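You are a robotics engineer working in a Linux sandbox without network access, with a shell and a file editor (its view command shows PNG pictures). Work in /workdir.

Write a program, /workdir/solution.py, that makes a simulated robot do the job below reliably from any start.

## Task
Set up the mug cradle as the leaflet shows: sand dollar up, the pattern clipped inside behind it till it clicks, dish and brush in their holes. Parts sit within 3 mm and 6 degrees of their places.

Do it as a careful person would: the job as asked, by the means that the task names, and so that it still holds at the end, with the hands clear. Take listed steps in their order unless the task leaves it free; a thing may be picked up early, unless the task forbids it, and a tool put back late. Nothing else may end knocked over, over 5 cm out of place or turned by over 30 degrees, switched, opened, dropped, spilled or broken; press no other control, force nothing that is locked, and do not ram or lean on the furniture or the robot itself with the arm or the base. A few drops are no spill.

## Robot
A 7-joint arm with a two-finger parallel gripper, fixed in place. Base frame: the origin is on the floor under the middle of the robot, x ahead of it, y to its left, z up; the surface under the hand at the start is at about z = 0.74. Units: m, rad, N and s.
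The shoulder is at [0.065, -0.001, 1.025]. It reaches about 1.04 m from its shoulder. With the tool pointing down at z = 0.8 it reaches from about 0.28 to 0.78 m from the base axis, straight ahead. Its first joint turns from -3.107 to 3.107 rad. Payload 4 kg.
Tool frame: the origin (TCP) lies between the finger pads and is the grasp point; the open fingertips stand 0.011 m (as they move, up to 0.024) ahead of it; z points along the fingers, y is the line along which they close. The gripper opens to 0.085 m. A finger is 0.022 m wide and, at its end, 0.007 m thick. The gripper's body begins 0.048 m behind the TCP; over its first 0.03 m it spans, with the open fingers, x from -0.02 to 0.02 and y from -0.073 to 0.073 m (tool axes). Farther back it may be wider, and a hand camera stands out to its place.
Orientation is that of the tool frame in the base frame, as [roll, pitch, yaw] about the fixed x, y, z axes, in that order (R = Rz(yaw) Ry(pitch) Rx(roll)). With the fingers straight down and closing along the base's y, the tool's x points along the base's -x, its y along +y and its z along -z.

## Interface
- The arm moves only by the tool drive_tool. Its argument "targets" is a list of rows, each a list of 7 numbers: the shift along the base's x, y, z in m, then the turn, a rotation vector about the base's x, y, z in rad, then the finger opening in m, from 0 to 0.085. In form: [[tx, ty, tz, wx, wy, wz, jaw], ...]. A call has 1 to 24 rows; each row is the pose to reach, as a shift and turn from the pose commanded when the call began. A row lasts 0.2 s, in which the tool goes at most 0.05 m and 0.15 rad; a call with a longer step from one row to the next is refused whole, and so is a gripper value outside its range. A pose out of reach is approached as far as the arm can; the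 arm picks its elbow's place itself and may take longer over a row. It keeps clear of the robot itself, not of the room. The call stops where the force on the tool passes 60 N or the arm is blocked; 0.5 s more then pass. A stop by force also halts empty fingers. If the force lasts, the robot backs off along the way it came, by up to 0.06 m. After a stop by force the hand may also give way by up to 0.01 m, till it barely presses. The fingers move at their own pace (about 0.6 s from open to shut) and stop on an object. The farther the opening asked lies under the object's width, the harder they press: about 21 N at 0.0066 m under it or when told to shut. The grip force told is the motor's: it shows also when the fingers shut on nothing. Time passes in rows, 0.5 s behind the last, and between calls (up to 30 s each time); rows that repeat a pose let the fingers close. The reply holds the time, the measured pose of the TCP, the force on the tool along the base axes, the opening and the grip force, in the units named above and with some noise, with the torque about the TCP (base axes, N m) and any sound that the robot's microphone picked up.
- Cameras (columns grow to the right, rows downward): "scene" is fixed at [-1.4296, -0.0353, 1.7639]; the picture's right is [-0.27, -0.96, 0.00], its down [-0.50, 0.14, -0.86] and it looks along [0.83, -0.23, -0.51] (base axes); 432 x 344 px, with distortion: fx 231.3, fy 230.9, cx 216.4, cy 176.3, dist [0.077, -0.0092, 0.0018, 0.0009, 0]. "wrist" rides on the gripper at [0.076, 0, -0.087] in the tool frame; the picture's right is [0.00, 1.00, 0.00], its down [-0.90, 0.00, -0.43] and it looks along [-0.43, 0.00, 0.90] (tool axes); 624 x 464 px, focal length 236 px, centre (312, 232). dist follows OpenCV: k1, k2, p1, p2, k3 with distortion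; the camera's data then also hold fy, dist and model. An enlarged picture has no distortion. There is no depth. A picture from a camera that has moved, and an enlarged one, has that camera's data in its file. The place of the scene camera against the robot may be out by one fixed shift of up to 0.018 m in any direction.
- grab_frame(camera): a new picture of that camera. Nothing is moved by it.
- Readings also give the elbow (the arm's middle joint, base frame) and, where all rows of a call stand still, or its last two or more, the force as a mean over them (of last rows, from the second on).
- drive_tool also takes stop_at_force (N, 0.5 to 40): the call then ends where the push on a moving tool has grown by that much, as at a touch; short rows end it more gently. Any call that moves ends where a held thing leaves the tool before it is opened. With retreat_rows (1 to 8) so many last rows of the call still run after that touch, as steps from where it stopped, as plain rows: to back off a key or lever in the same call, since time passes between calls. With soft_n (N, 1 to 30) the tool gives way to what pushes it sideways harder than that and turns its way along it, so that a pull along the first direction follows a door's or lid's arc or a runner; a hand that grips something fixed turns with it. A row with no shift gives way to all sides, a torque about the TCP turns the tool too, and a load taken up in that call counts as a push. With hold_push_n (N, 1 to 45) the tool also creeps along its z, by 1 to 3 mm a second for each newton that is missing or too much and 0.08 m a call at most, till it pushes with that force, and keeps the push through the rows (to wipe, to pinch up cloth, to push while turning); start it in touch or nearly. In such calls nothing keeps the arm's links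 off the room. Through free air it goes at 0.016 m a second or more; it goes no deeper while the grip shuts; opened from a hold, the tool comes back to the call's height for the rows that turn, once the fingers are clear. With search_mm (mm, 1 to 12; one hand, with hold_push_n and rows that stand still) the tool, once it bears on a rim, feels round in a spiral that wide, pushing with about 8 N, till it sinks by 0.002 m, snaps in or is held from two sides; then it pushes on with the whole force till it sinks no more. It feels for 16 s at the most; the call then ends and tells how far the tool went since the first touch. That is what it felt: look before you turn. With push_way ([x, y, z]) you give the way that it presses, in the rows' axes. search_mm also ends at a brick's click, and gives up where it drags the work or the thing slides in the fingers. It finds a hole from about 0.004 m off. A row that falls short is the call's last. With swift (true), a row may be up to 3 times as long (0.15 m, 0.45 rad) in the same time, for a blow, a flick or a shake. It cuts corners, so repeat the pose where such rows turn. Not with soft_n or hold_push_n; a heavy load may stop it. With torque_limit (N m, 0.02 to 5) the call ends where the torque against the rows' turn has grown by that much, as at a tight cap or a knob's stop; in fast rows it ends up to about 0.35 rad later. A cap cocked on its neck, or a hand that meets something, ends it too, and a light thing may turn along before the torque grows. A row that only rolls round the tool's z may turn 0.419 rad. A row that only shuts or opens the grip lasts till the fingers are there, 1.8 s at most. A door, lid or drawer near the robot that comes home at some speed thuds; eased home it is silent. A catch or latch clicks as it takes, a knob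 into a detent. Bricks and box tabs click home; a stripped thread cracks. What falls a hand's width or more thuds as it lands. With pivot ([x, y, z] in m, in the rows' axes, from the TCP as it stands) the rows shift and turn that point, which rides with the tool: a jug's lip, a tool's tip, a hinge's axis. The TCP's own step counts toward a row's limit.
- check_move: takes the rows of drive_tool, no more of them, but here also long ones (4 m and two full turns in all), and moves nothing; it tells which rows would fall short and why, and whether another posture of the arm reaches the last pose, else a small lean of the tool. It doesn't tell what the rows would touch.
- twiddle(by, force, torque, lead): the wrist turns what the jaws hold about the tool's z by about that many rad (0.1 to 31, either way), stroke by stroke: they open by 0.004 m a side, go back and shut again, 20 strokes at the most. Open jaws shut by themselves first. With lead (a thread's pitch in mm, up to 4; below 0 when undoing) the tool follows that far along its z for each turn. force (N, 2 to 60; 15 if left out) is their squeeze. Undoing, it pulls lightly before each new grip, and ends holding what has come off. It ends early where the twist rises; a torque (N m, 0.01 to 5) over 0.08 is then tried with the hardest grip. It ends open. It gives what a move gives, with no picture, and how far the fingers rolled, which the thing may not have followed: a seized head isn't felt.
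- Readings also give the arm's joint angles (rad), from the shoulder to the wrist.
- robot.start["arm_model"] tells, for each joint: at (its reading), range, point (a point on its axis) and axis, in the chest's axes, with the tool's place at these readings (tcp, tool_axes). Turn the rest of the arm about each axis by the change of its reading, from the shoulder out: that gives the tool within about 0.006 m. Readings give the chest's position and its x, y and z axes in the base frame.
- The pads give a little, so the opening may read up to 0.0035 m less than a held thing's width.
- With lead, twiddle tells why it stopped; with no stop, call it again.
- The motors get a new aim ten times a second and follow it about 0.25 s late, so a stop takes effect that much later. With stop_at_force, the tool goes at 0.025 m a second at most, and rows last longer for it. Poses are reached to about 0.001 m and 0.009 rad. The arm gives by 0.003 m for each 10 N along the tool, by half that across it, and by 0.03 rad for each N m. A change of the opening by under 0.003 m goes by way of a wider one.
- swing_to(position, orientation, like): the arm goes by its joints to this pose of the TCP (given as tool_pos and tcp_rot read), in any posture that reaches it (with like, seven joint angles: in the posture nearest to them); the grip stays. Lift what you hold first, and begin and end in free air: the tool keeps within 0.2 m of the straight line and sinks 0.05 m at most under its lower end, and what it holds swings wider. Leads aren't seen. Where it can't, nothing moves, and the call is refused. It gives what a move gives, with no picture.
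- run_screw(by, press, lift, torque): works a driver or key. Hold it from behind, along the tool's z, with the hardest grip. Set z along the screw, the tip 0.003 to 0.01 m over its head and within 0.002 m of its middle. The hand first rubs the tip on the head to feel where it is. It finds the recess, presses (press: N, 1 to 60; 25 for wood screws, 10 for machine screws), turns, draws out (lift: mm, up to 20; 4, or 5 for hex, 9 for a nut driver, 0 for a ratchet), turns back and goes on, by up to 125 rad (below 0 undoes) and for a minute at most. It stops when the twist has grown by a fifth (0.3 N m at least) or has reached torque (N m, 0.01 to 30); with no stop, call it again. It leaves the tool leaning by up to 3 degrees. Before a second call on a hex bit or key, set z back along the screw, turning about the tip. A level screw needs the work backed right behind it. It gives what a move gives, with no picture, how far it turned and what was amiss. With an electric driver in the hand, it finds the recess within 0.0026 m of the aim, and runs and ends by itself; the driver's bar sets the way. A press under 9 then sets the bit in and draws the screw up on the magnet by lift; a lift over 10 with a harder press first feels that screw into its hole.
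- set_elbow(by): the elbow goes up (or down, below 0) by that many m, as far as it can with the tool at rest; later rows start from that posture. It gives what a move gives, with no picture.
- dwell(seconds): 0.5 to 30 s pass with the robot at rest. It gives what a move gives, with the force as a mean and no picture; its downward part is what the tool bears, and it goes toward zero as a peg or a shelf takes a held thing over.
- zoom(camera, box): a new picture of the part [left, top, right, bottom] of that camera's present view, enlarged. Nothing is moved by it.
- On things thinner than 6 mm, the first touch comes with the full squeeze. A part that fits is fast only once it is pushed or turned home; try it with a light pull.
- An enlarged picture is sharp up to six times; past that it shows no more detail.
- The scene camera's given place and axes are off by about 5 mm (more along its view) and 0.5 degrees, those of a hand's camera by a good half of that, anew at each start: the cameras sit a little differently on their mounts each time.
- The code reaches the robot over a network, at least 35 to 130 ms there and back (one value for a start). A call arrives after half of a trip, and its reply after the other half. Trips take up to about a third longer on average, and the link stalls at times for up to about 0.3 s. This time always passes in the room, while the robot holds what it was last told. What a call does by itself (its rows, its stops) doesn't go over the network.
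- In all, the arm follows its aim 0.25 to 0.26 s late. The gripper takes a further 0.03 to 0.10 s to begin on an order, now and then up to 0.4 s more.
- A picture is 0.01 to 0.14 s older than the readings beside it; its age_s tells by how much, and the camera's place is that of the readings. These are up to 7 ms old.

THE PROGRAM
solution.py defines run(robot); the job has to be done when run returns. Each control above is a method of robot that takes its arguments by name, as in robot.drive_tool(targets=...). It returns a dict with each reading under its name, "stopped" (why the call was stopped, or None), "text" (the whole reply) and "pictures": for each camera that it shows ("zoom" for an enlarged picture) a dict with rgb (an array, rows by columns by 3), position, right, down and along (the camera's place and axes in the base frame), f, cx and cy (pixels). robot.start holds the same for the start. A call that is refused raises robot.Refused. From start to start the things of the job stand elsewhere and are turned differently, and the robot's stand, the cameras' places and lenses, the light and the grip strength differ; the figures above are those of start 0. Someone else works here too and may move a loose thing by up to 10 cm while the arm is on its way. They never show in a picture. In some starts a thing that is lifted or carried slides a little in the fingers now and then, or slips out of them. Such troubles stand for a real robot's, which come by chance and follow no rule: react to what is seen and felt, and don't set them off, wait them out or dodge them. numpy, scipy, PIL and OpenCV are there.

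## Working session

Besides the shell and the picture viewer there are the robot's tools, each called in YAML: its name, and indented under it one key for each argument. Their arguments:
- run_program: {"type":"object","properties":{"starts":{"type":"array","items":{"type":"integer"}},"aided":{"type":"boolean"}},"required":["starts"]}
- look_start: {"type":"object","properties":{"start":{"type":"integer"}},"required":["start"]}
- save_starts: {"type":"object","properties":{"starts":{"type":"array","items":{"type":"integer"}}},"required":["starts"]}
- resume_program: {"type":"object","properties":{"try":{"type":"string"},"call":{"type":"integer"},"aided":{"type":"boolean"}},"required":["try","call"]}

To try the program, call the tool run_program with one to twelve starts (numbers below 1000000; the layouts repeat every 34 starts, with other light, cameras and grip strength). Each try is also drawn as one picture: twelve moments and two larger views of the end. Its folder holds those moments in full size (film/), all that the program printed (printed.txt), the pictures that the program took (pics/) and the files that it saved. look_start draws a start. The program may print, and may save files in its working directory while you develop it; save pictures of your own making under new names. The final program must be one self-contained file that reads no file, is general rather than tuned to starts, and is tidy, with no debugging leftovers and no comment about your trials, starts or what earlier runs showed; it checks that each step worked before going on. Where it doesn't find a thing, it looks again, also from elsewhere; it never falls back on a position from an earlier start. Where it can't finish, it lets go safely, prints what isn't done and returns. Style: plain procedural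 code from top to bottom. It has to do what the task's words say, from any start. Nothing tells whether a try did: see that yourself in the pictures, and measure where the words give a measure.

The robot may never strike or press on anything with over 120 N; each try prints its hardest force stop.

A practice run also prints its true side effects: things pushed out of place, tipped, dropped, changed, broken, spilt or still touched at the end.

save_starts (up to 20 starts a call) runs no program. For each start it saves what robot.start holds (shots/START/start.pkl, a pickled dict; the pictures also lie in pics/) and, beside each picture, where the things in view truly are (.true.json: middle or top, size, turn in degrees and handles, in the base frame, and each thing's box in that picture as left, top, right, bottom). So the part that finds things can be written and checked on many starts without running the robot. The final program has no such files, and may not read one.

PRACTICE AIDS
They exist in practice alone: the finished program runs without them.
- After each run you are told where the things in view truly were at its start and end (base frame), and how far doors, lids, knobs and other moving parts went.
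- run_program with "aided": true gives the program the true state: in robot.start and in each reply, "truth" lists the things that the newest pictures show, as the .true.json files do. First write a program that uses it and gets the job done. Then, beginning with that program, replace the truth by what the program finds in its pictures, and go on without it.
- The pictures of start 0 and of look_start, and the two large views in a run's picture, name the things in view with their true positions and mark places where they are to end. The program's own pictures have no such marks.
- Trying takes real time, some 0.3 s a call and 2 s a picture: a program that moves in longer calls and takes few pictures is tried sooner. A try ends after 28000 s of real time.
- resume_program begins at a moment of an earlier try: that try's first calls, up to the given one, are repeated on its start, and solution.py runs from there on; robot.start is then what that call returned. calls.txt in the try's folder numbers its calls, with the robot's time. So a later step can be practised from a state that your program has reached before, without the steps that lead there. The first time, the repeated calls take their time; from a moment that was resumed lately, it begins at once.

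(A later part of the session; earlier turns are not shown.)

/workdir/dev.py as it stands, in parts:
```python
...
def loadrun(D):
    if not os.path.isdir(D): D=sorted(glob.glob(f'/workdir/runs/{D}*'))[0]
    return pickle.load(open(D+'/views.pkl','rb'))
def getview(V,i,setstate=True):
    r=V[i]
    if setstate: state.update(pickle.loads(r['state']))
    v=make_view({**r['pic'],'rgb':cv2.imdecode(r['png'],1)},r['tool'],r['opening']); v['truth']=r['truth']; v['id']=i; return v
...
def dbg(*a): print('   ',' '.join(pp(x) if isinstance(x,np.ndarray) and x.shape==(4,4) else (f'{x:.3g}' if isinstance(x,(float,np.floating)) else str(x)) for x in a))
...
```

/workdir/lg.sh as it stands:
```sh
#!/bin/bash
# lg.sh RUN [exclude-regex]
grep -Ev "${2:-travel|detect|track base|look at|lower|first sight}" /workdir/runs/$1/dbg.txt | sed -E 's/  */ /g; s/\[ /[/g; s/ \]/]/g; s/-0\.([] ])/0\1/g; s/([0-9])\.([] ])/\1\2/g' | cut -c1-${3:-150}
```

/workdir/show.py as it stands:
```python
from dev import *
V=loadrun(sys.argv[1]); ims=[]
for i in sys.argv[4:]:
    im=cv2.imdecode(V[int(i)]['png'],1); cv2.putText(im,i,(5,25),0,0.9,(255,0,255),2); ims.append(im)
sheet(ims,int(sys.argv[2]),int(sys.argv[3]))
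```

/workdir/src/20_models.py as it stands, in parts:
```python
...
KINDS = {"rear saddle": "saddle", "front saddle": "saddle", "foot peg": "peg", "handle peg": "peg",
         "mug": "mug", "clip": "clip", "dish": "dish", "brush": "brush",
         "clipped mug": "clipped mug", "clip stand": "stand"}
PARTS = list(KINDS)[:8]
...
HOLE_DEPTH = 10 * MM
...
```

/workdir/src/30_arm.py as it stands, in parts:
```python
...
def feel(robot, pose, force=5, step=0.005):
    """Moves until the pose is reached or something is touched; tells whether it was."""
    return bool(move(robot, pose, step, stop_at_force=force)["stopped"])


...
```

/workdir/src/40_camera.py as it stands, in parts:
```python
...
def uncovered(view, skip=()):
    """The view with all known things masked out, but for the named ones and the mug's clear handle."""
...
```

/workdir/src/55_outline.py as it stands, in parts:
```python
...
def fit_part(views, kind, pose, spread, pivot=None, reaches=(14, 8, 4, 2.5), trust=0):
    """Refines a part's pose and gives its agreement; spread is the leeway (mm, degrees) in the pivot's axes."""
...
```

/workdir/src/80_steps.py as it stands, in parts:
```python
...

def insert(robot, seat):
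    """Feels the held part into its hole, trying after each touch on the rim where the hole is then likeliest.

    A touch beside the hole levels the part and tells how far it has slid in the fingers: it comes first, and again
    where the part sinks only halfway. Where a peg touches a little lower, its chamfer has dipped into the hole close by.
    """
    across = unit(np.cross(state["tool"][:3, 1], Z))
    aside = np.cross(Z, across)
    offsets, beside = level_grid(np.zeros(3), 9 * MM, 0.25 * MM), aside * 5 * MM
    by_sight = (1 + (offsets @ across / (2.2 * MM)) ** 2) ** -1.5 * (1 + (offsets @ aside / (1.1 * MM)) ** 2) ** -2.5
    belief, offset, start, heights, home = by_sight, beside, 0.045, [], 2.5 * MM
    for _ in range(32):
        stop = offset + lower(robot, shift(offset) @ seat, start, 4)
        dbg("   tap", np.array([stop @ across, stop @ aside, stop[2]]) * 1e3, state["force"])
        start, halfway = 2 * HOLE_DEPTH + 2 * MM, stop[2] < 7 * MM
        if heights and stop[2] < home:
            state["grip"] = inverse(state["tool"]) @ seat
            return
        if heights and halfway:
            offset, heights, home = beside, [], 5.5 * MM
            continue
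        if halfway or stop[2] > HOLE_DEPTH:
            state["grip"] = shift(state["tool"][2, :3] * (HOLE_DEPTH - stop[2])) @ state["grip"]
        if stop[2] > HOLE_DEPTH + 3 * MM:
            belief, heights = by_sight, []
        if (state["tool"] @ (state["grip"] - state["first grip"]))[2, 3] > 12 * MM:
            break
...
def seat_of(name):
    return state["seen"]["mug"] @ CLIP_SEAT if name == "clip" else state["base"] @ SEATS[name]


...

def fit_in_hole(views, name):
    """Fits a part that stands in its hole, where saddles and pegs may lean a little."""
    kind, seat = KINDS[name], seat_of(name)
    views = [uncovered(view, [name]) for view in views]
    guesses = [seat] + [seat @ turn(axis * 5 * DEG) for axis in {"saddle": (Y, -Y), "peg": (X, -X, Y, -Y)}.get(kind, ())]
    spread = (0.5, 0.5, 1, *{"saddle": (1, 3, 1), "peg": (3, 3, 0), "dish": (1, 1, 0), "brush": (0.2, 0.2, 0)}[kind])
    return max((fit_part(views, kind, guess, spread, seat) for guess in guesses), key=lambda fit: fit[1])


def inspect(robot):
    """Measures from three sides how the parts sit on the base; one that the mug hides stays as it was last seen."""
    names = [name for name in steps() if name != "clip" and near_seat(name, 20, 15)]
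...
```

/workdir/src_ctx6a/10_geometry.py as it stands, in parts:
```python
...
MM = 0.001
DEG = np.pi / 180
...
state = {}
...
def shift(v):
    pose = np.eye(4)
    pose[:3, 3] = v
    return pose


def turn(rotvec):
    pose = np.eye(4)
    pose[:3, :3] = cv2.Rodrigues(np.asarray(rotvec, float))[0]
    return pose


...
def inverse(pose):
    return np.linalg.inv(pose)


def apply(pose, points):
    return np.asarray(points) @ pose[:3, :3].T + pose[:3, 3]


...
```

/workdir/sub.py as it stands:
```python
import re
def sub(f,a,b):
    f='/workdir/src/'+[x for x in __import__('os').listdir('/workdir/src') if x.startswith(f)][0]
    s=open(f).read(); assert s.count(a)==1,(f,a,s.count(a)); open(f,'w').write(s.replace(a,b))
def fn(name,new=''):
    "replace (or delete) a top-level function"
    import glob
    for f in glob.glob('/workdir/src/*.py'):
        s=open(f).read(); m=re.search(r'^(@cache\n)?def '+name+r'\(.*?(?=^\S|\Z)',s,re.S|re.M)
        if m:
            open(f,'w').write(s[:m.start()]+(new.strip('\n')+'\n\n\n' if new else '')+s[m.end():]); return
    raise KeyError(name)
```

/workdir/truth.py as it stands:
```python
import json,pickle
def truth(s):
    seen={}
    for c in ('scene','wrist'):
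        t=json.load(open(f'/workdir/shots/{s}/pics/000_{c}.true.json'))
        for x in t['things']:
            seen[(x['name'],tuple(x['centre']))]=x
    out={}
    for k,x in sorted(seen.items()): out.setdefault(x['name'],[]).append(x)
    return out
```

```bash
cd /workdir && python3 sm.py 046 | cut -c1-230; ./lg.sh 046_start122 'travel|track base|tap|first sight' | sed -n 32,112p | cut -c1-130
```

```text
046_start113 rs2 fs6 fp2 hp2 m c <c161 v43 REFUSED swing_to it found > p cm d2 b2 Fmax 5@216
      st0 pt0 st0 pt0 mug(-36.0,8.2)t83 dt0 bt0 clip(-16.7,-12.5)t83
046_start122 rs3 fs2 fp2 hp2 rs4 rs2 m m m m m m hp <c342 v100 handle peg is not where it> rs <c384 v119 rear saddle is not where i> <c386 v119 arm met something on its w> rs <c409 v129 rear saddle is not where i> rs <c459 v151 re
      st3 pt0 st0 pt0 mug(-24.2,8.1)t82 dt0 bt0 clip(85.8,-335.8)t6
046_start42 rs4 fs2 fp3 hp2 m c p cm s d2 b2 Fmax 4@132
      st0 pt0 st0 pt0 mug(-37.2,8.0)t83 dt0 bt0 clip(-17.1,-11.5)t83
046_start45 rs2 fs2 fp3 hp2 m c <c154 v43 REFUSED swing_to it found > p cm d <c224 v64 dish is not where it was> d2 b2 cm Fmax 5@116
      st0 pt0 st0 pt0 mug(-34.7,7.6)t83 dt0 bt0 clip(-16.7,-12.5)t83
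046_start47 rs2 fs2 fp2 hp2 m c p cm d2 b2 Fmax 4@200
      st0 pt0 st0 pt0 mug(-34.4,8.1)t83 dt0 bt0 clip(-14.9,-12.1)t83
046_start54 rs4 fs2 fp3 hp4 m c p cm d <c241 v69 dish is not where it was> d2 b <c281 v80 brush slipped out of the f> b2 Fmax 4@225
      st0 pt0 st0 pt0 mug(-36.2,7.1)t83 dt0 bt0 clip(-17.5,-12.3)t83
046_start60 rs4 fs2 fp2 hp2 m c p cm d2 b2 Fmax 4@212
      st0 pt0 st0 pt0 mug(-36.2,8.5)t83 dt0 bt0 clip(-17.6,-11.8)t83
046_start61 rs2 fs8 fp2 hp2 m c p cm d2 b2 Fmax 4@134
      st0 pt0 st0 pt0 mug(-35.1,8.4)t83 dt0 bt0 clip(-17.2,-12.0)t83
046_start62 rs3 fs2 fp3 hp3 m c p cm d4 b3 Fmax 4@132
      st0 pt0 st0 pt0 mug(-36.3,9.0)t83 dt0 bt0 clip(-17.6,-11.8)t83
046_start79 rs2 fs2 fp3 hp2 m c <c156 v44 REFUSED swing_to it found > p cm d2 b2 cm Fmax 5@206
      st0 pt0 st0 pt0 mug(-36.9,7.8)t83 dt0 bt0 clip(-18.6,-13.2)t83
046_start88 rs2 fs2 fp2 hp2 m c p d2 b2 Fmax 4@122
      st0 pt0 st0 pt0 mug(-36.9,9.3)t83 dt0 bt0 clip(-17.5,-10.9)t83
046_start95 rs2 fs2 fp2 hp2 m c p cm d2 b2 Fmax 4@200
      st0 pt0 st0 pt0 mug(-36.0,7.8)t83 dt0 bt0 clip(-17.2,-12.0)t83
[c99 v26] PLAN rear saddle False 4.544 [0 -54.8 62.8] [-180 -30 90] [0.48 0.77 0.01 1.43 -0.61 1.19 2.16] [0.52 0.75 0.01 1.43 -0.
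[c101 v27] look at rear saddle [-0.3 -0.2 0] [0 0 0.1] 0.8851
[c104 v28] look at rear saddle [0 -0.3 0] [0 0 0] 0.9354
[c106 v28] gripped 0.0117 [-0.4 -0.09 0.27]
[c129 v32] inspect rear saddle [0.4 1.5 3.5] [2.8 -0.4 0.1] 0.9481
[c129 v32] inspect front saddle [-0.1 -0.1 -0.1] [-0.2 -0.1 -0.1] 0.9958
[c129 v32] inspect foot peg [-0.2 -0.1 0.1] [-0.3 -0.1 0] 0.9739
[c129 v32] inspect handle peg [0.3 0 0.4] [-0.3 0 0] 0.9903
[c129 v32] PLAN rear saddle False 4.644 [0 -54.8 62.8] [-180 -30 90] [0.49 0.77 0.01 1.43 -0.6 1.19 2.15] [0.52 0.75 0.01 1.43 -0.
[c131 v33] look at rear saddle [-0.2 -0.6 0] [0 0 0.2] 0.9387
[c134 v34] look at rear saddle [0 0.1 0] [0 0 0] 0.9544
[c136 v34] gripped 0.012 [0.06 -0.36 0.13]
[c153 v38] inspect rear saddle [0.7 1.7 2.5] [2 -0.5 0.2] 0.868
[c153 v38] inspect front saddle [0 0.2 -0.1] [-0.1 0 -0.1] 0.9937
[c153 v38] inspect foot peg [-0.4 0.3 0.3] [-0.2 0.2 0] 0.9774
[c153 v38] inspect handle peg [0.2 0.3 0.2] [-0.2 0.2 0] 0.9871
[c159 v41] detect mug [578.6 295.8 757.4] [-0.2 0.1 155] 0.9861
[c159 v41] PLAN mug False 7.094 [44.6 32.5 99.6] [168.3 -64.5 -49.4] [0.01 0.8 0 1.75 -1.29 1.24 2.61] [0.75 1.11 0 0.48 -0.45 1.8
[c160 v41] ! ['out of reach, approached as far as the arm can: row 1']
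[c162 v42] look at mug [0.3 0.2 0] [0 0 0] 0.9583
[c165 v43] look at mug [-0.1 0 0] [0 0 0] 0.7531
[c167 v43] gripped 0.0059 [0 -0.16 -0.32]
[c172 v45] in hand [-8.3 -8.5 8.9] [-3.6 6.5 2.8] 0.9275
[c174 v46] in hand [0 0 0] [-0.2 0.1 0] 0.913
[c176 v47] in hand [0 0 0] [-0.1 0 1.6] 0.8551
[c179 v47] set down [0.36 -1.08 4.6] [0.2 -0.2 -1.8]
[c187 v50] inspect rear saddle [-0.1 0.5 0.1] [-1 0.4 -0.1] 0.4767
[c187 v50] inspect front saddle [0 0.1 0.2] [-0.2 -0.3 0.3] 0.8841
[c187 v50] inspect foot peg [-0.1 -0.3 0.7] [-0.4 -0.2 0] 0.9905
[c187 v50] inspect handle peg [0.3 0.4 0.3] [-0.2 0.8 0] 0.7317
[c187 v50] inspect mug [0.1 0.4 5] [-0.4 0 -1.6] 0.3765
[c194 v53] detect mug [370.7 400.3 838.4] [84.9 3.1 133.4] 0.9676
[c194 v53] PLAN mug False 4.025 [-53.1 15.6 100.8] [-165.7 -69.4 -113.5] [0.87 1.15 0 0.4 0.16 1.82 -0.22] [0.86 1 0 0.64 0.11 1.7
[c197 v54] look at mug [0.1 0 0.9] [0 0 0] 0.625
[c200 v55] look at mug [0 0 -1.7] [-0.1 0 0] 0.725
[c202 v55] gripped 0.0052 [-0.17 0.42 0.17]
[c204 v56] in hand [-0.3 -0.4 0.3] [0.4 -0.2 -0.7] 0.6613
[c206 v57] in hand [-0.3 -0.3 -0.4] [0.1 0.2 -1.8] 0.7619
[c208 v58] in hand [0.4 0.2 -0.8] [1.7 0.4 2.4] 0.7188
[c211 v58] set down [-0.4 0.12 4.22] [0.8 -0.7 -1.1]
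[c220 v61] inspect rear saddle [-0.1 0.6 0.2] [-1.4 3.8 0.2] 0.4865
[c220 v61] inspect front saddle [0.2 0 -0.6] [0.1 0.6 0] 0.8986
[c220 v61] inspect foot peg [0.1 0 -0.2] [-0.2 0.1 0] 0.9899
[c220 v61] inspect handle peg [0.6 0.2 -0.1] [-0.3 0.1 0] 0.719
[c220 v61] inspect mug [0 0.1 3.7] [-0.1 0 2.6] 0.175
[c227 v64] detect mug [374.3 403.6 839.4] [86.1 -0.5 132.7] 0.9769
[c227 v64] PLAN mug False 3.965 [-53.1 15.6 100.8] [-165.7 -69.4 -113.5] [0.84 1.14 0 0.42 0.11 1.79 -0.2] [0.86 1 0 0.65 0.11 1.7
[c229 v65] look at mug [0 0 1.6] [0 0 0] 0.625
[c232 v66] look at mug [0.1 0 1.2] [-0.1 0 0] 0.7
[c234 v66] gripped 0.0044 [-0.02 -0.12 0.79]
[c236 v67] in hand [-3 -10.8 0] [-4 0.9 -2.2] 0.625
[c238 v68] in hand [4.8 -4.1 -0.9] [0.4 -2.1 1.1] 0.7794
[c240 v69] in hand [0.8 0.6 -0.3] [1.7 0.1 2.3] 0.7971
[c243 v69] set down [-0.02 -0.15 4.52] [-0.4 -0.2 -2.1]
[c252 v72] inspect rear saddle [-0.2 0.6 -0.3] [-1.3 0.9 -1.3] 0.4286
[c252 v72] inspect front saddle [0.1 -0.2 -0.1] [0.3 0.3 -0.3] 0.9
[c252 v72] inspect foot peg [-0.1 0.4 0] [0 -0.1 0] 0.9902
[c252 v72] inspect handle peg [0.2 0.4 0.5] [-0.5 0.6 0] 0.7347
[c252 v72] inspect mug [0.3 0.5 10] [-0.5 0.1 -0.6] 0.5426
[c252 v72] PLAN mug False 3.962 [-53.1 15.6 100.8] [-165.7 -69.4 -113.5] [0.86 1.16 0 0.37 0.13 1.83 -0.2] [0.86 1 0 0.64 0.11 1.7
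[c255 v73] look at mug [-0.3 0 -3.7] [-0.1 -0.1 0] 0.575
[c258 v74] look at mug [-0.4 0 -1.3] [0 -0.2 0] 0.725
[c260 v74] gripped 0.0051 [-0.11 0.45 0.35]
[c262 v75] in hand [6.3 -13.9 0.8] [-2.2 -3.8 -2.2] 0.5441
[c264 v76] in hand [-5.2 -4 -0.9] [-3.1 2.8 -0.7] 0.8657
[c266 v77] in hand [-0.4 1 0] [1.6 0.8 2.7] 0.8261
[c269 v77] set down [-0.84 -0.35 0.75] [1.3 -0.7 -0.7]
[c278 v80] inspect rear saddle [0.1 0.6 -0.1] [-1.7 0.2 -0.3] 0.4719
[c278 v80] inspect front saddle [0 -0.1 0.2] [0.1 0 -0.2] 0.8551
[c278 v80] inspect foot peg [-0.1 0.3 0.2] [-0.1 -0.1 0] 1
[c278 v80] inspect handle peg [0.2 0.3 0.1] [-0.3 0.5 0] 0.7336
[c278 v80] inspect mug [-0.1 0.3 5.2] [-0.3 0 -1.9] 0.3832
[c285 v83] detect mug [370.4 400.9 838.4] [84.3 3.2 132.3] 0.9815
[c285 v83] PLAN mug False 4.031 [-53.1 15.6 100.8] [-165.7 -69.4 -113.5] [0.87 1.16 0 0.36 0.16 1.85 -0.23] [0.86 1 0 0.64 0.11 1.
[c287 v84] look at mug [0 0 0.3] [0 0 0] 0.625
[c290 v85] look at mug [-0.1 0 -0.7] [0 0 0] 0.775
[c292 v85] gripped 0.0055 [-0.15 -0.18 0.12]
[c294 v86] in hand [0.8 -3.3 0.5] [0.8 -0.2 0.9] 0.6866
[c296 v87] in hand [-0.6 -0.5 -0.2] [-0.5 0.2 -1.5] 0.7879
[c298 v88] in hand [-0.4 0.2 -0.3] [0.1 0.1 -1.7] 0.8154
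[c301 v88] set down [-0.38 -0.57 5.04] [-0.7 0 -2.2]
```

```bash
cd /workdir && ./lg.sh 046_start122 'travel|track base|first sight|detect|look at' | sed -n 1,42p | grep -E "tap|rear" | cut -c1-100; sed -n '28,42p;107,121p' runs/046_start122/log.txt | sed -E 's/q\[[^]]*\]//; s/\{.stop_at_force.: [0-9]\}/S/; s/\[.mean force.*\] //; s/stopped.*; /STOP/' | cut -c1-112; python3 - <<'E'
import sys; sys.path.insert(0,'/workdir')
from dev import *
V=loadrun('046_start122')
for i in (14,26,32,38,50): print(i,V[i]['call'],[(x['centre'],x['tilt'],x['foot_top_z']) for x in V[i]['truth'] if 'saddle' in x['name']])
E
python3 show.py 046_start122 4 400 14 28 31 37
```

```text
[c17 v10] PLAN rear saddle False 1.77 [0 -27.2 44.8] [180 30 90] [1.61 1 -0.01 0.95 0.55 0.96 1.87] 
[c30 v13] tap [-0.09 5.21 9.9] [-0.1 0.4 0.4]
[c33 v13] tap [0.16 -0.67 8.82] [-0.6 1.1 -0.3]
[c36 v13] tap [0.04 0.19 1.23] [0.6 0.2 0.2]
[c52 v17] tap [0.03 5.26 10.01] [-0.3 0.1 1.5]
[c55 v17] tap [0.01 -0.01 0.1] [1 0.4 0.9]
[c70 v20] tap [-0.17 4.61 10.14] [-1 -0.7 1.7]
[c73 v20] tap [-0.13 0 0] [0.1 -1.1 0.6]
[c88 v23] tap [-0.61 5.01 9.85] [0.1 -0.2 0.5]
[c91 v23] tap [-0.32 -0.09 -0.05] [0.5 -0.7 -0.2]
[c99 v26] inspect rear saddle [0.5 1.4 3.9] [3.4 -0.3 0] 0.972
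[c99 v26] PLAN rear saddle False 4.544 [0 -54.8 62.8] [-180 -30 90] [0.48 0.77 0.01 1.43 -0.61 1.19 
[c112 v29] tap [-0.12 4.68 10.32] [0.3 -0.4 -0.5]
[c115 v29] tap [-0.24 0.28 5.94] [0.1 -0.1 -1]
[c118 v29] tap [0.68 6.14 9.99] [0.2 0.5 0.8]
[c121 v29] tap [0.07 0.13 2.26] [0.2 -0.1 -0.1]
[c129 v32] inspect rear saddle [0.4 1.5 3.5] [2.8 -0.4 0.1] 0.9481
[c129 v32] PLAN rear saddle False 4.644 [0 -54.8 62.8] [-180 -30 90] [0.49 0.77 0.01 1.43 -0.6 1.19 
[c142 v35] tap [-0.04 5.43 10.46] [-0.6 0.4 0.7]
[c145 v35] tap [-0.33 -0.13 1] [-0.5 0.4 0.8]
[c153 v38] inspect rear saddle [0.7 1.7 2.5] [2 -0.5 0.2] 0.868
28 drive 8  t53.1 p[0.4127, 0.4037, 0.8393] F[-1.3, 0.7, -0.4] M[-0.01, 0.04, 0.01] o0.0117 g27.5    deliver/ins
29 drive 1 S t53.9 p[0.4119, 0.4048, 0.8382] F[-0.7, -1.1, 1.0] M[0.03, 0.01, -0.07] o0.0117 g28.3    lower/feel
30 drive 24 S t59.1 p[0.4121, 0.404, 0.8045] F[-0.1, 0.4, 0.4] M[0.06, 0.06, 0.04] o0.0117 g28.0  STOPthe comman
31 drive 6  t60.9 p[0.4087, 0.401, 0.8176] F[0.2, -0.4, -0.5] M[-0.02, 0.0, 0.02] o0.0117 g28.0    deliver/inser
32 drive 1 S t61.7 p[0.4085, 0.3991, 0.8143] F[0.4, 0.2, -0.5] M[-0.03, -0.02, -0.02] o0.0117 g27.5    lower/fee
33 drive 15 S t64.2 p[0.4082, 0.4001, 0.8035] F[-0.6, 1.1, -0.3] M[-0.02, 0.0, -0.01] o0.0117 g27.6  STOPthe com
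34 drive 5  t65.8 p[0.4087, 0.4009, 0.8169] F[-0.1, -0.7, -0.5] M[0.05, -0.01, 0.02] o0.0117 g27.9    deliver/in
35 drive 1 S t66.6 p[0.4084, 0.401, 0.8159] F[0.2, 0.4, -0.9] M[0.02, 0.02, 0.02] o0.0117 g27.8    lower/feel/mo
36 drive 16 S t70.3 p[0.4086, 0.4004, 0.7958] F[0.6, 0.2, 0.2] M[-0.03, -0.02, 0.01] o0.0117 g28.1  STOPthe comm
37 drive 2  t71.5 p[0.4076, 0.4014, 0.7957] F[0.1, -0.3, 0.0] M[0.0, -0.04, -0.03] o0.0319 g0.0   deliver/releas
38 drive 9  t73.9 p[0.4074, 0.4008, 0.8682] F[0.1, -0.2, 0.4] M[0.02, -0.01, 0.03] o0.0319 g0.0   deliver/releas
39 zoom 0 {'camera': 'wrist', 'box': [118, 0, 499, 283]}  attempt/install/look_at_part/snap
40 drive 19  t79.0 p[0.1236, 0.7834, 0.8638] F[0.2, -0.3, -0.4] M[0.02, 0.03, -0.01] o0.0357 g0.1   take/come_ov
41 zoom 0 {'camera': 'wrist', 'box': [112, 0, 493, 283]}  fetch/take/look_at_part/snap
42 drive 5  t80.7 p[0.1234, 0.7819, 0.8205] F[-0.3, -0.1, -0.3] M[-0.01, 0.02, -0.03] o0.0357 g0.1   take/close_
107 drive 8  t202.1 p[0.4294, 0.3789, 0.8836] F[-0.9, -0.6, -0.4] M[0.02, 0.0, 0.0] o0.0117 g28.2    deliver/car
108 drive 7  t204.1 p[0.4278, 0.381, 0.8829] F[0.4, -0.2, -0.2] M[0.01, -0.03, 0.0] o0.0117 g27.4   carry/come_o
109 zoom 0 {'camera': 'wrist', 'box': [195, 83, 535, 335]}  install/deliver/carry/snap
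110 drive 8  t206.3 p[0.4309, 0.3845, 0.8581] F[-0.7, 0.2, -0.7] M[0.0, 0.0, -0.01] o0.0117 g27.8    deliver/ins
111 drive 1 S t207.1 p[0.4308, 0.3846, 0.8565] F[-0.2, -0.1, 0.8] M[-0.05, -0.02, 0.0] o0.0117 g28.0    lower/fe
112 drive 24 S t212.2 p[0.4304, 0.3843, 0.8233] F[0.3, -0.4, -0.5] M[0.0, 0.02, -0.02] o0.0117 g28.0  STOPthe co
113 drive 5  t213.8 p[0.428, 0.3808, 0.8358] F[0.2, 0.6, 0.1] M[-0.03, -0.01, 0.01] o0.0117 g27.7    deliver/ins
114 drive 1 S t214.6 p[0.4264, 0.3811, 0.8341] F[0.4, -0.1, -0.1] M[-0.04, -0.02, 0.01] o0.0117 g27.7    lower/f
115 drive 16 S t217.5 p[0.4277, 0.3812, 0.8188] F[0.1, -0.1, -1.0] M[-0.03, 0.0, 0.01] o0.0117 g28.1  STOPthe co
116 drive 7  t219.5 p[0.4301, 0.3849, 0.8351] F[0.1, 0.2, 0.2] M[0.0, -0.02, -0.01] o0.0117 g27.9    deliver/ins
117 drive 1 S t220.3 p[0.4307, 0.384, 0.835] F[0.4, 0.3, -1.5] M[-0.03, -0.02, 0.02] o0.0117 g28.4    lower/feel
118 drive 16 S t222.6 p[0.4318, 0.3847, 0.8234] F[0.2, 0.5, 0.8] M[0.01, -0.05, 0.0] o0.0117 g27.9  STOPthe comm
119 drive 5  t224.2 p[0.4264, 0.3805, 0.8349] F[-0.3, -0.7, 0.9] M[-0.06, -0.01, 0.03] o0.0117 g27.6    deliver/
120 drive 1 S t225.1 p[0.4275, 0.3813, 0.8347] F[0.1, -1.0, -0.3] M[-0.02, -0.02, -0.03] o0.0117 g27.5    lower/
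121 drive 16 S t228.7 p[0.4276, 0.3811, 0.8154] F[0.2, -0.1, -0.1] M[-0.01, -0.02, 0.02] o0.0117 g28.2  STOPthe 
14 39 [([0.101, 0.767, 0.779], 0, [0.746, 0.813]), ([0.39, 0.42, 0.788], 5, [0.75, 0.827])]
26 99 [([0.427, 0.456, 0.783], 0, [0.75, 0.817]), ([0.39, 0.42, 0.788], 5, [0.75, 0.827])]
32 129 [([0.427, 0.456, 0.783], 0, [0.75, 0.817]), ([0.389, 0.42, 0.788], 5, [0.75, 0.827])]
38 153 [([0.427, 0.456, 0.783], 0, [0.75, 0.817]), ([0.389, 0.421, 0.788], 5, [0.75, 0.827])]
50 187 [([0.427, 0.456, 0.783], 0, [0.75, 0.817]), ([0.388, 0.422, 0.789], 5, [0.75, 0.827])]
```

View /workdir/pics/a.png

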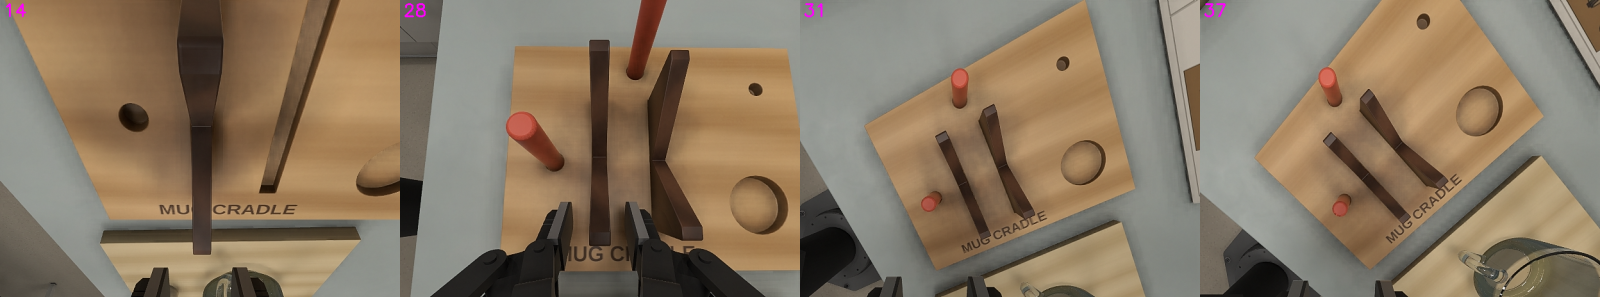

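```bash
cd /workdir && cat > t.py <<'E'
import glob,re,collections,numpy as np
D=collections.defaultdict(list)
for R in sorted(glob.glob('runs/04[4-6]*')):
    cur=None;last=None
    for l in list(open(R+'/dbg.txt'))+['PLAN end 1']:
        if 'PLAN' in l:
            if last is not None: D[cur].append(last)
            cur=re.search(r'PLAN ([a-z ]+) ',l)[1].split()[-1]; last=None
        if ' tap ' in l: last=float(re.search(r'tap \[([^]]*)\]',l)[1].split()[2])
for k,v in D.items(): print(k,len(v),np.percentile(v,[0,25,50,75]).round(2),np.sort(v)[-10:])
E
python3 t.py; cat > e.py <<'E'
from sub import *
sub('80','''        if heights and stop[2] < home:
''','''        if heights and stop[2] < home:
            if KINDS[state["held"]] == "saddle" and stop[2] > 0.6 * MM:
                draw_off_rim(robot, seat)
''')
sub('80','''def insert(''','''def draw_off_rim(robot, seat):
    """Draws a saddle along its slot towards the gripped end, in case the other end has stayed up on the rim."""
    way = seat[:3, 1] * np.sign(apply(inverse(seat), state["tool"][:3, 3])[1])
    feel(robot, shift(way * 8 * MM + Z * MM) @ state["aim"], 2.5, 0.0008)
    dbg("   drawn", apply(inverse(seat), (state["tool"] @ state["grip"])[:3, 3]) * 1e3)


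def insert(''')
fn('fit_in_hole','''
def fit_in_hole(views, name):
    """Fits a part that stands in its hole, where saddles and pegs may lean, and a saddle's end may be up on the rim."""
    kind, seat = KINDS[name], seat_of(name)
    views = [uncovered(view, [name]) for view in views]
    guesses = [seat] + [seat @ turn(axis * 5 * DEG) for axis in {"saddle": (Y, -Y), "peg": (X, -X, Y, -Y)}.get(kind, ())]
    if kind == "saddle":
        guesses += [seat @ shift(Y * side * 2 * MM + Z * HOLE_DEPTH / 2) @ turn(X * side * 4.8 * DEG) for side in (-1, 1)]
    spread = (0.5, 0.5, 1, *{"saddle": (1, 3, 1), "peg": (3, 3, 0), "dish": (1, 1, 0), "brush": (0.2, 0.2, 0)}[kind])
    return max((fit_part(views, kind, guess, spread, seat) for guess in guesses), key=lambda fit: fit[1])
''')
E
python3 e.py; cat > t.py <<'E'
from dev import *
V=loadrun('046_start122')
for ids in ((24,25,26),(30,31,32),(36,37,38),(48,49,50),(59,60,61)):
    vs=[getview(V,i) for i in ids]
    for n in PARTS[:2]:
        f,s=fit_in_hole(vs,n); dbg(n,inverse(seat_of(n))@f,s)
E
python3 t.py;  ./lg.sh 046_start122 'travel|track base|tap|first sight|in hand|gripped' | awk -F'[c ]' '$2>301' | sed -n 1,60p | cut -c1-110
```

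```text
saddle 74 [-2.32 -0.26 -0.06  0.1 ] [0.22 0.47 0.64 0.94 1.   1.23 1.82 2.26 2.3  4.13]
peg 72 [-0.83 -0.17 -0.02  0.09] [0.1  0.1  0.14 0.16 0.17 0.17 0.2  0.2  0.25 0.39]
dish 33 [-0.3   0.05  0.1   0.3 ] [0.2  0.3  0.3  0.3  0.4  0.5  0.56 1.31 5.01 5.3 ]
brush 33 [-0.92 -0.18 -0.01  0.01] [0.   0.01 0.05 0.07 0.09 0.09 0.09 0.1  0.1  0.2 ]
    rear saddle [-0.   2.1  5. ] [ 4.7 -0.   0.1] 0.994
    front saddle [-0.3  0.2  0.1] [ 0.5 -0.1  0.1] 0.996
    rear saddle [-0.3  2.8  4.9] [ 4.5 -0.   0.3] 0.996
    front saddle [-0.4  0.5  0.2] [ 0.5 -0.1  0.1] 0.996
    rear saddle [-0.5  3.5  4.8] [4.6 0.3 0.3] 0.989
    front saddle [-0.3  0.3  0. ] [ 0.5 -0.   0.2] 0.994
    rear saddle [0.2 3.4 5.4] [ 2.5 -0.3 -0.7] 0.739
    front saddle [-0.2  0.2  0.1] [-0.3 -0.2  0.1] 0.87
    rear saddle [0.4 3.3 5.6] [ 3.   1.5 -0.7] 0.67
    front saddle [-0.1  0.2 -0.4] [-0.1 -0.1  0. ] 0.884
[c310 v91] inspect rear saddle [0 0.5 -0.1] [-0.5 2.1 -0.5] 0.5
[c310 v91] inspect front saddle [0.2 0 -0.5] [0 0.2 0.1] 0.8841
[c310 v91] inspect foot peg [-0.1 -0.2 0] [-0.6 -0.3 0] 0.9901
[c310 v91] inspect handle peg [0.3 0.5 -0.6] [-0.3 0 0] 0.7992
[c310 v91] inspect mug [0 0.9 8.3] [-0.7 0.1 4.9] 0.5978
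[c310 v91] PLAN mug False 3.91 [-53.1 15.6 100.8] [-165.7 -69.4 -113.5] [0.81 1.16 0 0.37 0.04 1.82 -0.15] [0.
[c310 v91] ! ['out of reach, approached as far as the arm can: row 1']
[c314 v92] look at mug [-0.3 0 -4.6] [-0.1 -0.2 0] 0.525
[c317 v93] look at mug [-0.5 0.1 0.9] [-0.3 -0.3 0] 0.775
[c328 v96] set down [-0.5 0.02 4.82] [0.3 -0.2 -1]
[c337 v99] inspect rear saddle [-0.1 0.5 -0.3] [-0.8 0.6 -0.3] 0.4713
[c337 v99] inspect front saddle [0.1 -0.2 0.3] [0.3 0 -0.1] 0.8714
[c337 v99] inspect foot peg [-0.2 -0.1 -0.1] [-0.5 0.1 0] 0.9901
[c337 v99] inspect handle peg [0.3 -0.2 1.1] [0 2.1 0] 0.7531
[c337 v99] inspect mug [0.1 0.4 5.8] [-0.4 0 -0.5] 0.3824
[c337 v99] PLAN handle peg False 0.6338 [0 1.4 69.8] [180 15 90] [1.16 0.9 0 0.99 0.23 1.4 1.11] [1.17 0.86 0 
[c339 v100] look at handle peg [-0.1 1 0] [0 0 0] 0.7209
[c342 v100] TROUBLE the handle peg is not where it was
[c349 v103] detect handle peg [354 507.4 751.4] [-4.4 -0.2 0] 0.7333
[c355 v106] inspect foot peg [-0.2 -0.5 0.1] [-0.5 -0.1 0] 0.8307
[c355 v106] inspect handle peg [-0.1 -0.2 0.4] [-2.5 2.7 -0.1] 0.6512
[c380 v118] detect rear saddle [384.4 420.1 754.3] [4 -0.8 48.1] 0.4749
[c380 v118] PLAN rear saddle False 1.496 [0 -31.4 45.3] [-180 -15 90] [0.66 0.7 0.01 1.46 -0.38 1.06 1.96] [0.
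[c384 v119] look at rear saddle [0 -0.2 0] [0 -0.1 -0.9] 0.01533
[c384 v119] TROUBLE the rear saddle is not where it was
[c385 v119] ! ['stopped in row 3: the held thing left the tool; the commanded pose is now the measured one']
[c386 v119] TROUBLE the arm met something on its way
[c405 v128] detect rear saddle [384.7 428.7 755.9] [4.4 -5.8 41.2] 0.4719
[c405 v128] PLAN rear saddle False 1.732 [0 -31.4 45.3] [-180 -15 90] [1.09 0.68 -0.01 1.47 0.26 0.99 -2.09] [
[c409 v129] look at rear saddle [0.7 -0.8 0] [0.2 0.2 -2.3] 0.08427
[c409 v129] TROUBLE the rear saddle is not where it was
[c413 v130] ! ['out of reach, approached as far as the arm can: row 1']
[c430 v138] detect rear saddle [389.4 420 750] [0 0 43.5] 0.5322
[c436 v141] inspect rear saddle [-0.3 0.3 -0.1] [0 0 0] 0.3358
[c436 v141] inspect foot peg [-0.3 0.3 0.5] [0 0.1 0] 0.9778
[c436 v141] inspect handle peg [0 -0.4 1.6] [-3.7 -0.2 0.2] 0.5994
[c455 v150] detect rear saddle [385.7 415.9 750] [0 0 49.7] 0.3845
[c455 v150] PLAN rear saddle False 2.493 [0 32.8 44.8] [180 30 90] [0.56 0.79 0.01 1.41 -0.55 1.18 -0.99] [0.5
[c459 v151] look at rear saddle [-1 2 0] [0 0 -1.5] 0.3955
[c459 v151] TROUBLE the rear saddle is not where it was
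[c467 v154] detect rear saddle [390 419.8 750] [0 0 43.6] 0.4977
[c473 v157] inspect rear saddle [0 -0.4 -0.1] [-0.2 -0.3 0] 0.4156
[c473 v157] inspect foot peg [0.3 -0.4 0.3] [-0.5 -0.3 0] 0.9844
[c473 v157] inspect handle peg [0 -0.2 0.8] [-0.1 -0.2 0] 0.5431
[c517 v178] TROUBLE the front saddle is nowhere in sight
[c520 v179] ! ['out of reach, approached as far as the arm can: row 1']
[c523 v180] ! ['out of reach, approached as far as the arm can: row 1']
[c544 v190] detect front saddle [471.1 415.7 817.8] [91.6 -3.5 -137.8] 0.5313
[c550 v193] TROUBLE the front saddle is not where it was
[c575 v205] detect front saddle [470.5 415.3 817.4] [90.5 -2.7 -136.9] 0.5804
[c581 v208] TROUBLE the front saddle is not where it was
[c606 v220] detect front saddle [469.6 416.8 817.3] [92 -2.8 -137.4] 0.5179
[c612 v223] TROUBLE the front saddle is not where it was
[c637 v235] detect front saddle [470.5 415.6 817.7] [90.7 -2.8 -136.9] 0.5559
[c643 v238] TROUBLE the front saddle is not where it was
[c668 v250] detect front saddle [469.9 416.2 816.7] [90.9 -2.7 -137.2] 0.5957
[c674 v253] TROUBLE the front saddle is not where it was
[c699 v265] detect front saddle [470.6 415.7 817] [90.8 -2.7 -137.3] 0.5901
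[c705 v268] TROUBLE the front saddle is not where it was
[c730 v280] detect front saddle [470.2 416.1 816.8] [90.9 -2.9 -137.4] 0.5851
```

```bash
cd /workdir; ls; wc -l src/*; cat build.sh; cat sub.py; cat rec.py
```

```text
build.sh
cal0.py
cal1.py
clip.pkl
clipcases.pkl
clipfit.py
dev.py
drop.py
e.py
ev.py
exp1.py
exp2.py
exp3.py
exp4.py
exp5.py
exp6.py
exp7.py
exp8.py
exp9.py
expa.py
expc.py
k0.txt
k1.txt
kin.py
lg.sh
lib0.py
meas.py
mkres.py
mont.py
mugcases.pkl
mugcases.py
mugfit.py
pics
rec.py
res.py
runs
sag.py
sag2.py
sag3.py
sag4.py
sag5.py
shots
show.py
sm.py
solution.py
src
src_ctx3
src_ctx4
src_ctx4b
src_ctx5a
src_ctx5b
src_ctx6a
src_old
start0
sub.py
t.py
t2.py
t3.py
t4.py
tm.py
truth.py
x.py
  108 src/10_geometry.py
  116 src/20_models.py
  162 src/30_arm.py
  156 src/40_camera.py
   77 src/50_base.py
  127 src/55_outline.py
  173 src/56_spot.py
  152 src/60_travel.py
  182 src/65_survey.py
  219 src/70_grips.py
  513 src/80_steps.py
 1985 total
#!/bin/bash
cd /workdir; cat src/[0-9]*.py "$@" rec.py > solution.py; python3 -c "import solution"
import re
def sub(f,a,b):
    f='/workdir/src/'+[x for x in __import__('os').listdir('/workdir/src') if x.startswith(f)][0]
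    s=open(f).read(); assert s.count(a)==1,(f,a,s.count(a)); open(f,'w').write(s.replace(a,b))
def fn(name,new=''):
    "replace (or delete) a top-level function"
    import glob
    for f in glob.glob('/workdir/src/*.py'):
        s=open(f).read(); m=re.search(r'^(@cache\n)?def '+name+r'\(.*?(?=^\S|\Z)',s,re.S|re.M)
        if m:
            open(f,'w').write(s[:m.start()]+(new.strip('\n')+'\n\n\n' if new else '')+s[m.end():]); return
    raise KeyError(name)

# ======== development recorder
import types as _ty, pickle as _pk, traceback as _tb, time as _time, sys as _sys
np.set_printoptions(precision=2,suppress=True,linewidth=200)
_LOG=[]; _VIEWS=[]; _TRUE={}; _TXT=[]
NAMES={'saddle':'notched saddle','peg':'red peg','dish':'paint dish','brush':'chubby blue brush','clip':'pattern clip','mug':'frosted glass mug'}
def pp(T): return f"{np.round(T[:3,3]*1000,1)} {np.round(Rotation.from_matrix(T[:3,:3]).as_euler('xyz',degrees=True),1)}"
def dbg(*a): _TXT.append(f"[c{len(_LOG)} v{len(_VIEWS)-1}] "+' '.join(pp(x) if isinstance(x,np.ndarray) and x.shape==(4,4) else (f'{x:.4g}' if isinstance(x,(float,np.floating)) else str(x)) for x in a))
class _Rec:
    def __init__(s,r): s.r=r; s.start=r.start; s.Refused=r.Refused
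    def __getattr__(s,n):
        f=getattr(s.r,n)
        def g(**k):
            who='/'.join(x.name for x in _tb.extract_stack()[-5:-1])
            try: r=f(**k)
            except s.Refused as e:
                _LOG.append(f'{len(_LOG)+1} {n} REFUSED {e} {who}'); dbg('REFUSED',n,e); raise
            o={a:b for a,b in k.items() if a not in('targets','like','position','orientation')}
            L=f"{len(_LOG)+1} {n[:5]} {len(k.get('targets',[]))} {o or ''} "
            if 'tool_pos' in r:
                known=('t:','tool_pos','tcp_rot','contact_force','wrist_torque','opening','grip_force','joint angles','elbow','chest','truth','joints allow')
                extra=[l for l in r['text'].split('\n') if not l.startswith(known)]
                L+=f"t{r['t']} p{r['tool_pos']} F{r['contact_force']} M{r['wrist_torque']} o{r['opening']} g{r['grip_force']} q{np.round(r['joint angles'],1)} {r['stopped'] or ''} {extra or ''}"
                snd=[l for l in extra if any(w in l for w in ('heard','left','reach','slid'))]
                if snd: dbg('   !',snd)
            elif any(w in r['text'] for w in ('sound','click','thud','heard')): dbg('   !!',r['text'][:300])
            if r.get('truth'): _TRUE['now']=r['truth']; _TRUE.setdefault('all',[]).append((len(_LOG)+1,r['truth']))
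            _LOG.append(L+' '+who); return r
        return g
_mv=make_view
def make_view(picture,tool,opening):
    _VIEWS.append(dict(png=cv2.imencode('.png',picture['rgb'])[1],pic={k:v for k,v in picture.items() if k!='rgb'},tool=tool,opening=opening,call=len(_LOG),truth=_TRUE.get('now'),who=[x.name for x in _tb.extract_stack()[-6:-2]],state=_pk.dumps({k:({**v,'grip':_ty.SimpleNamespace(**{f:getattr(v['grip'],f) for f in Grip._fields})} if k=='way' else v) for k,v in state.items()})))
    v=_mv(picture,tool,opening); v['id']=len(_VIEWS)-1; return v
_run=run
def run(robot):
    try: _run(_Rec(robot))
    except Exception: dbg(_tb.format_exc()); print('CRASH',_tb.format_exc()[-200:])
    finally:
        open('log.txt','w').write('\n'.join(_LOG)+'\n'); open('dbg.txt','w').write('\n'.join(_TXT)+'\n'); _pk.dump(_VIEWS,open('views.pkl','wb'))
```

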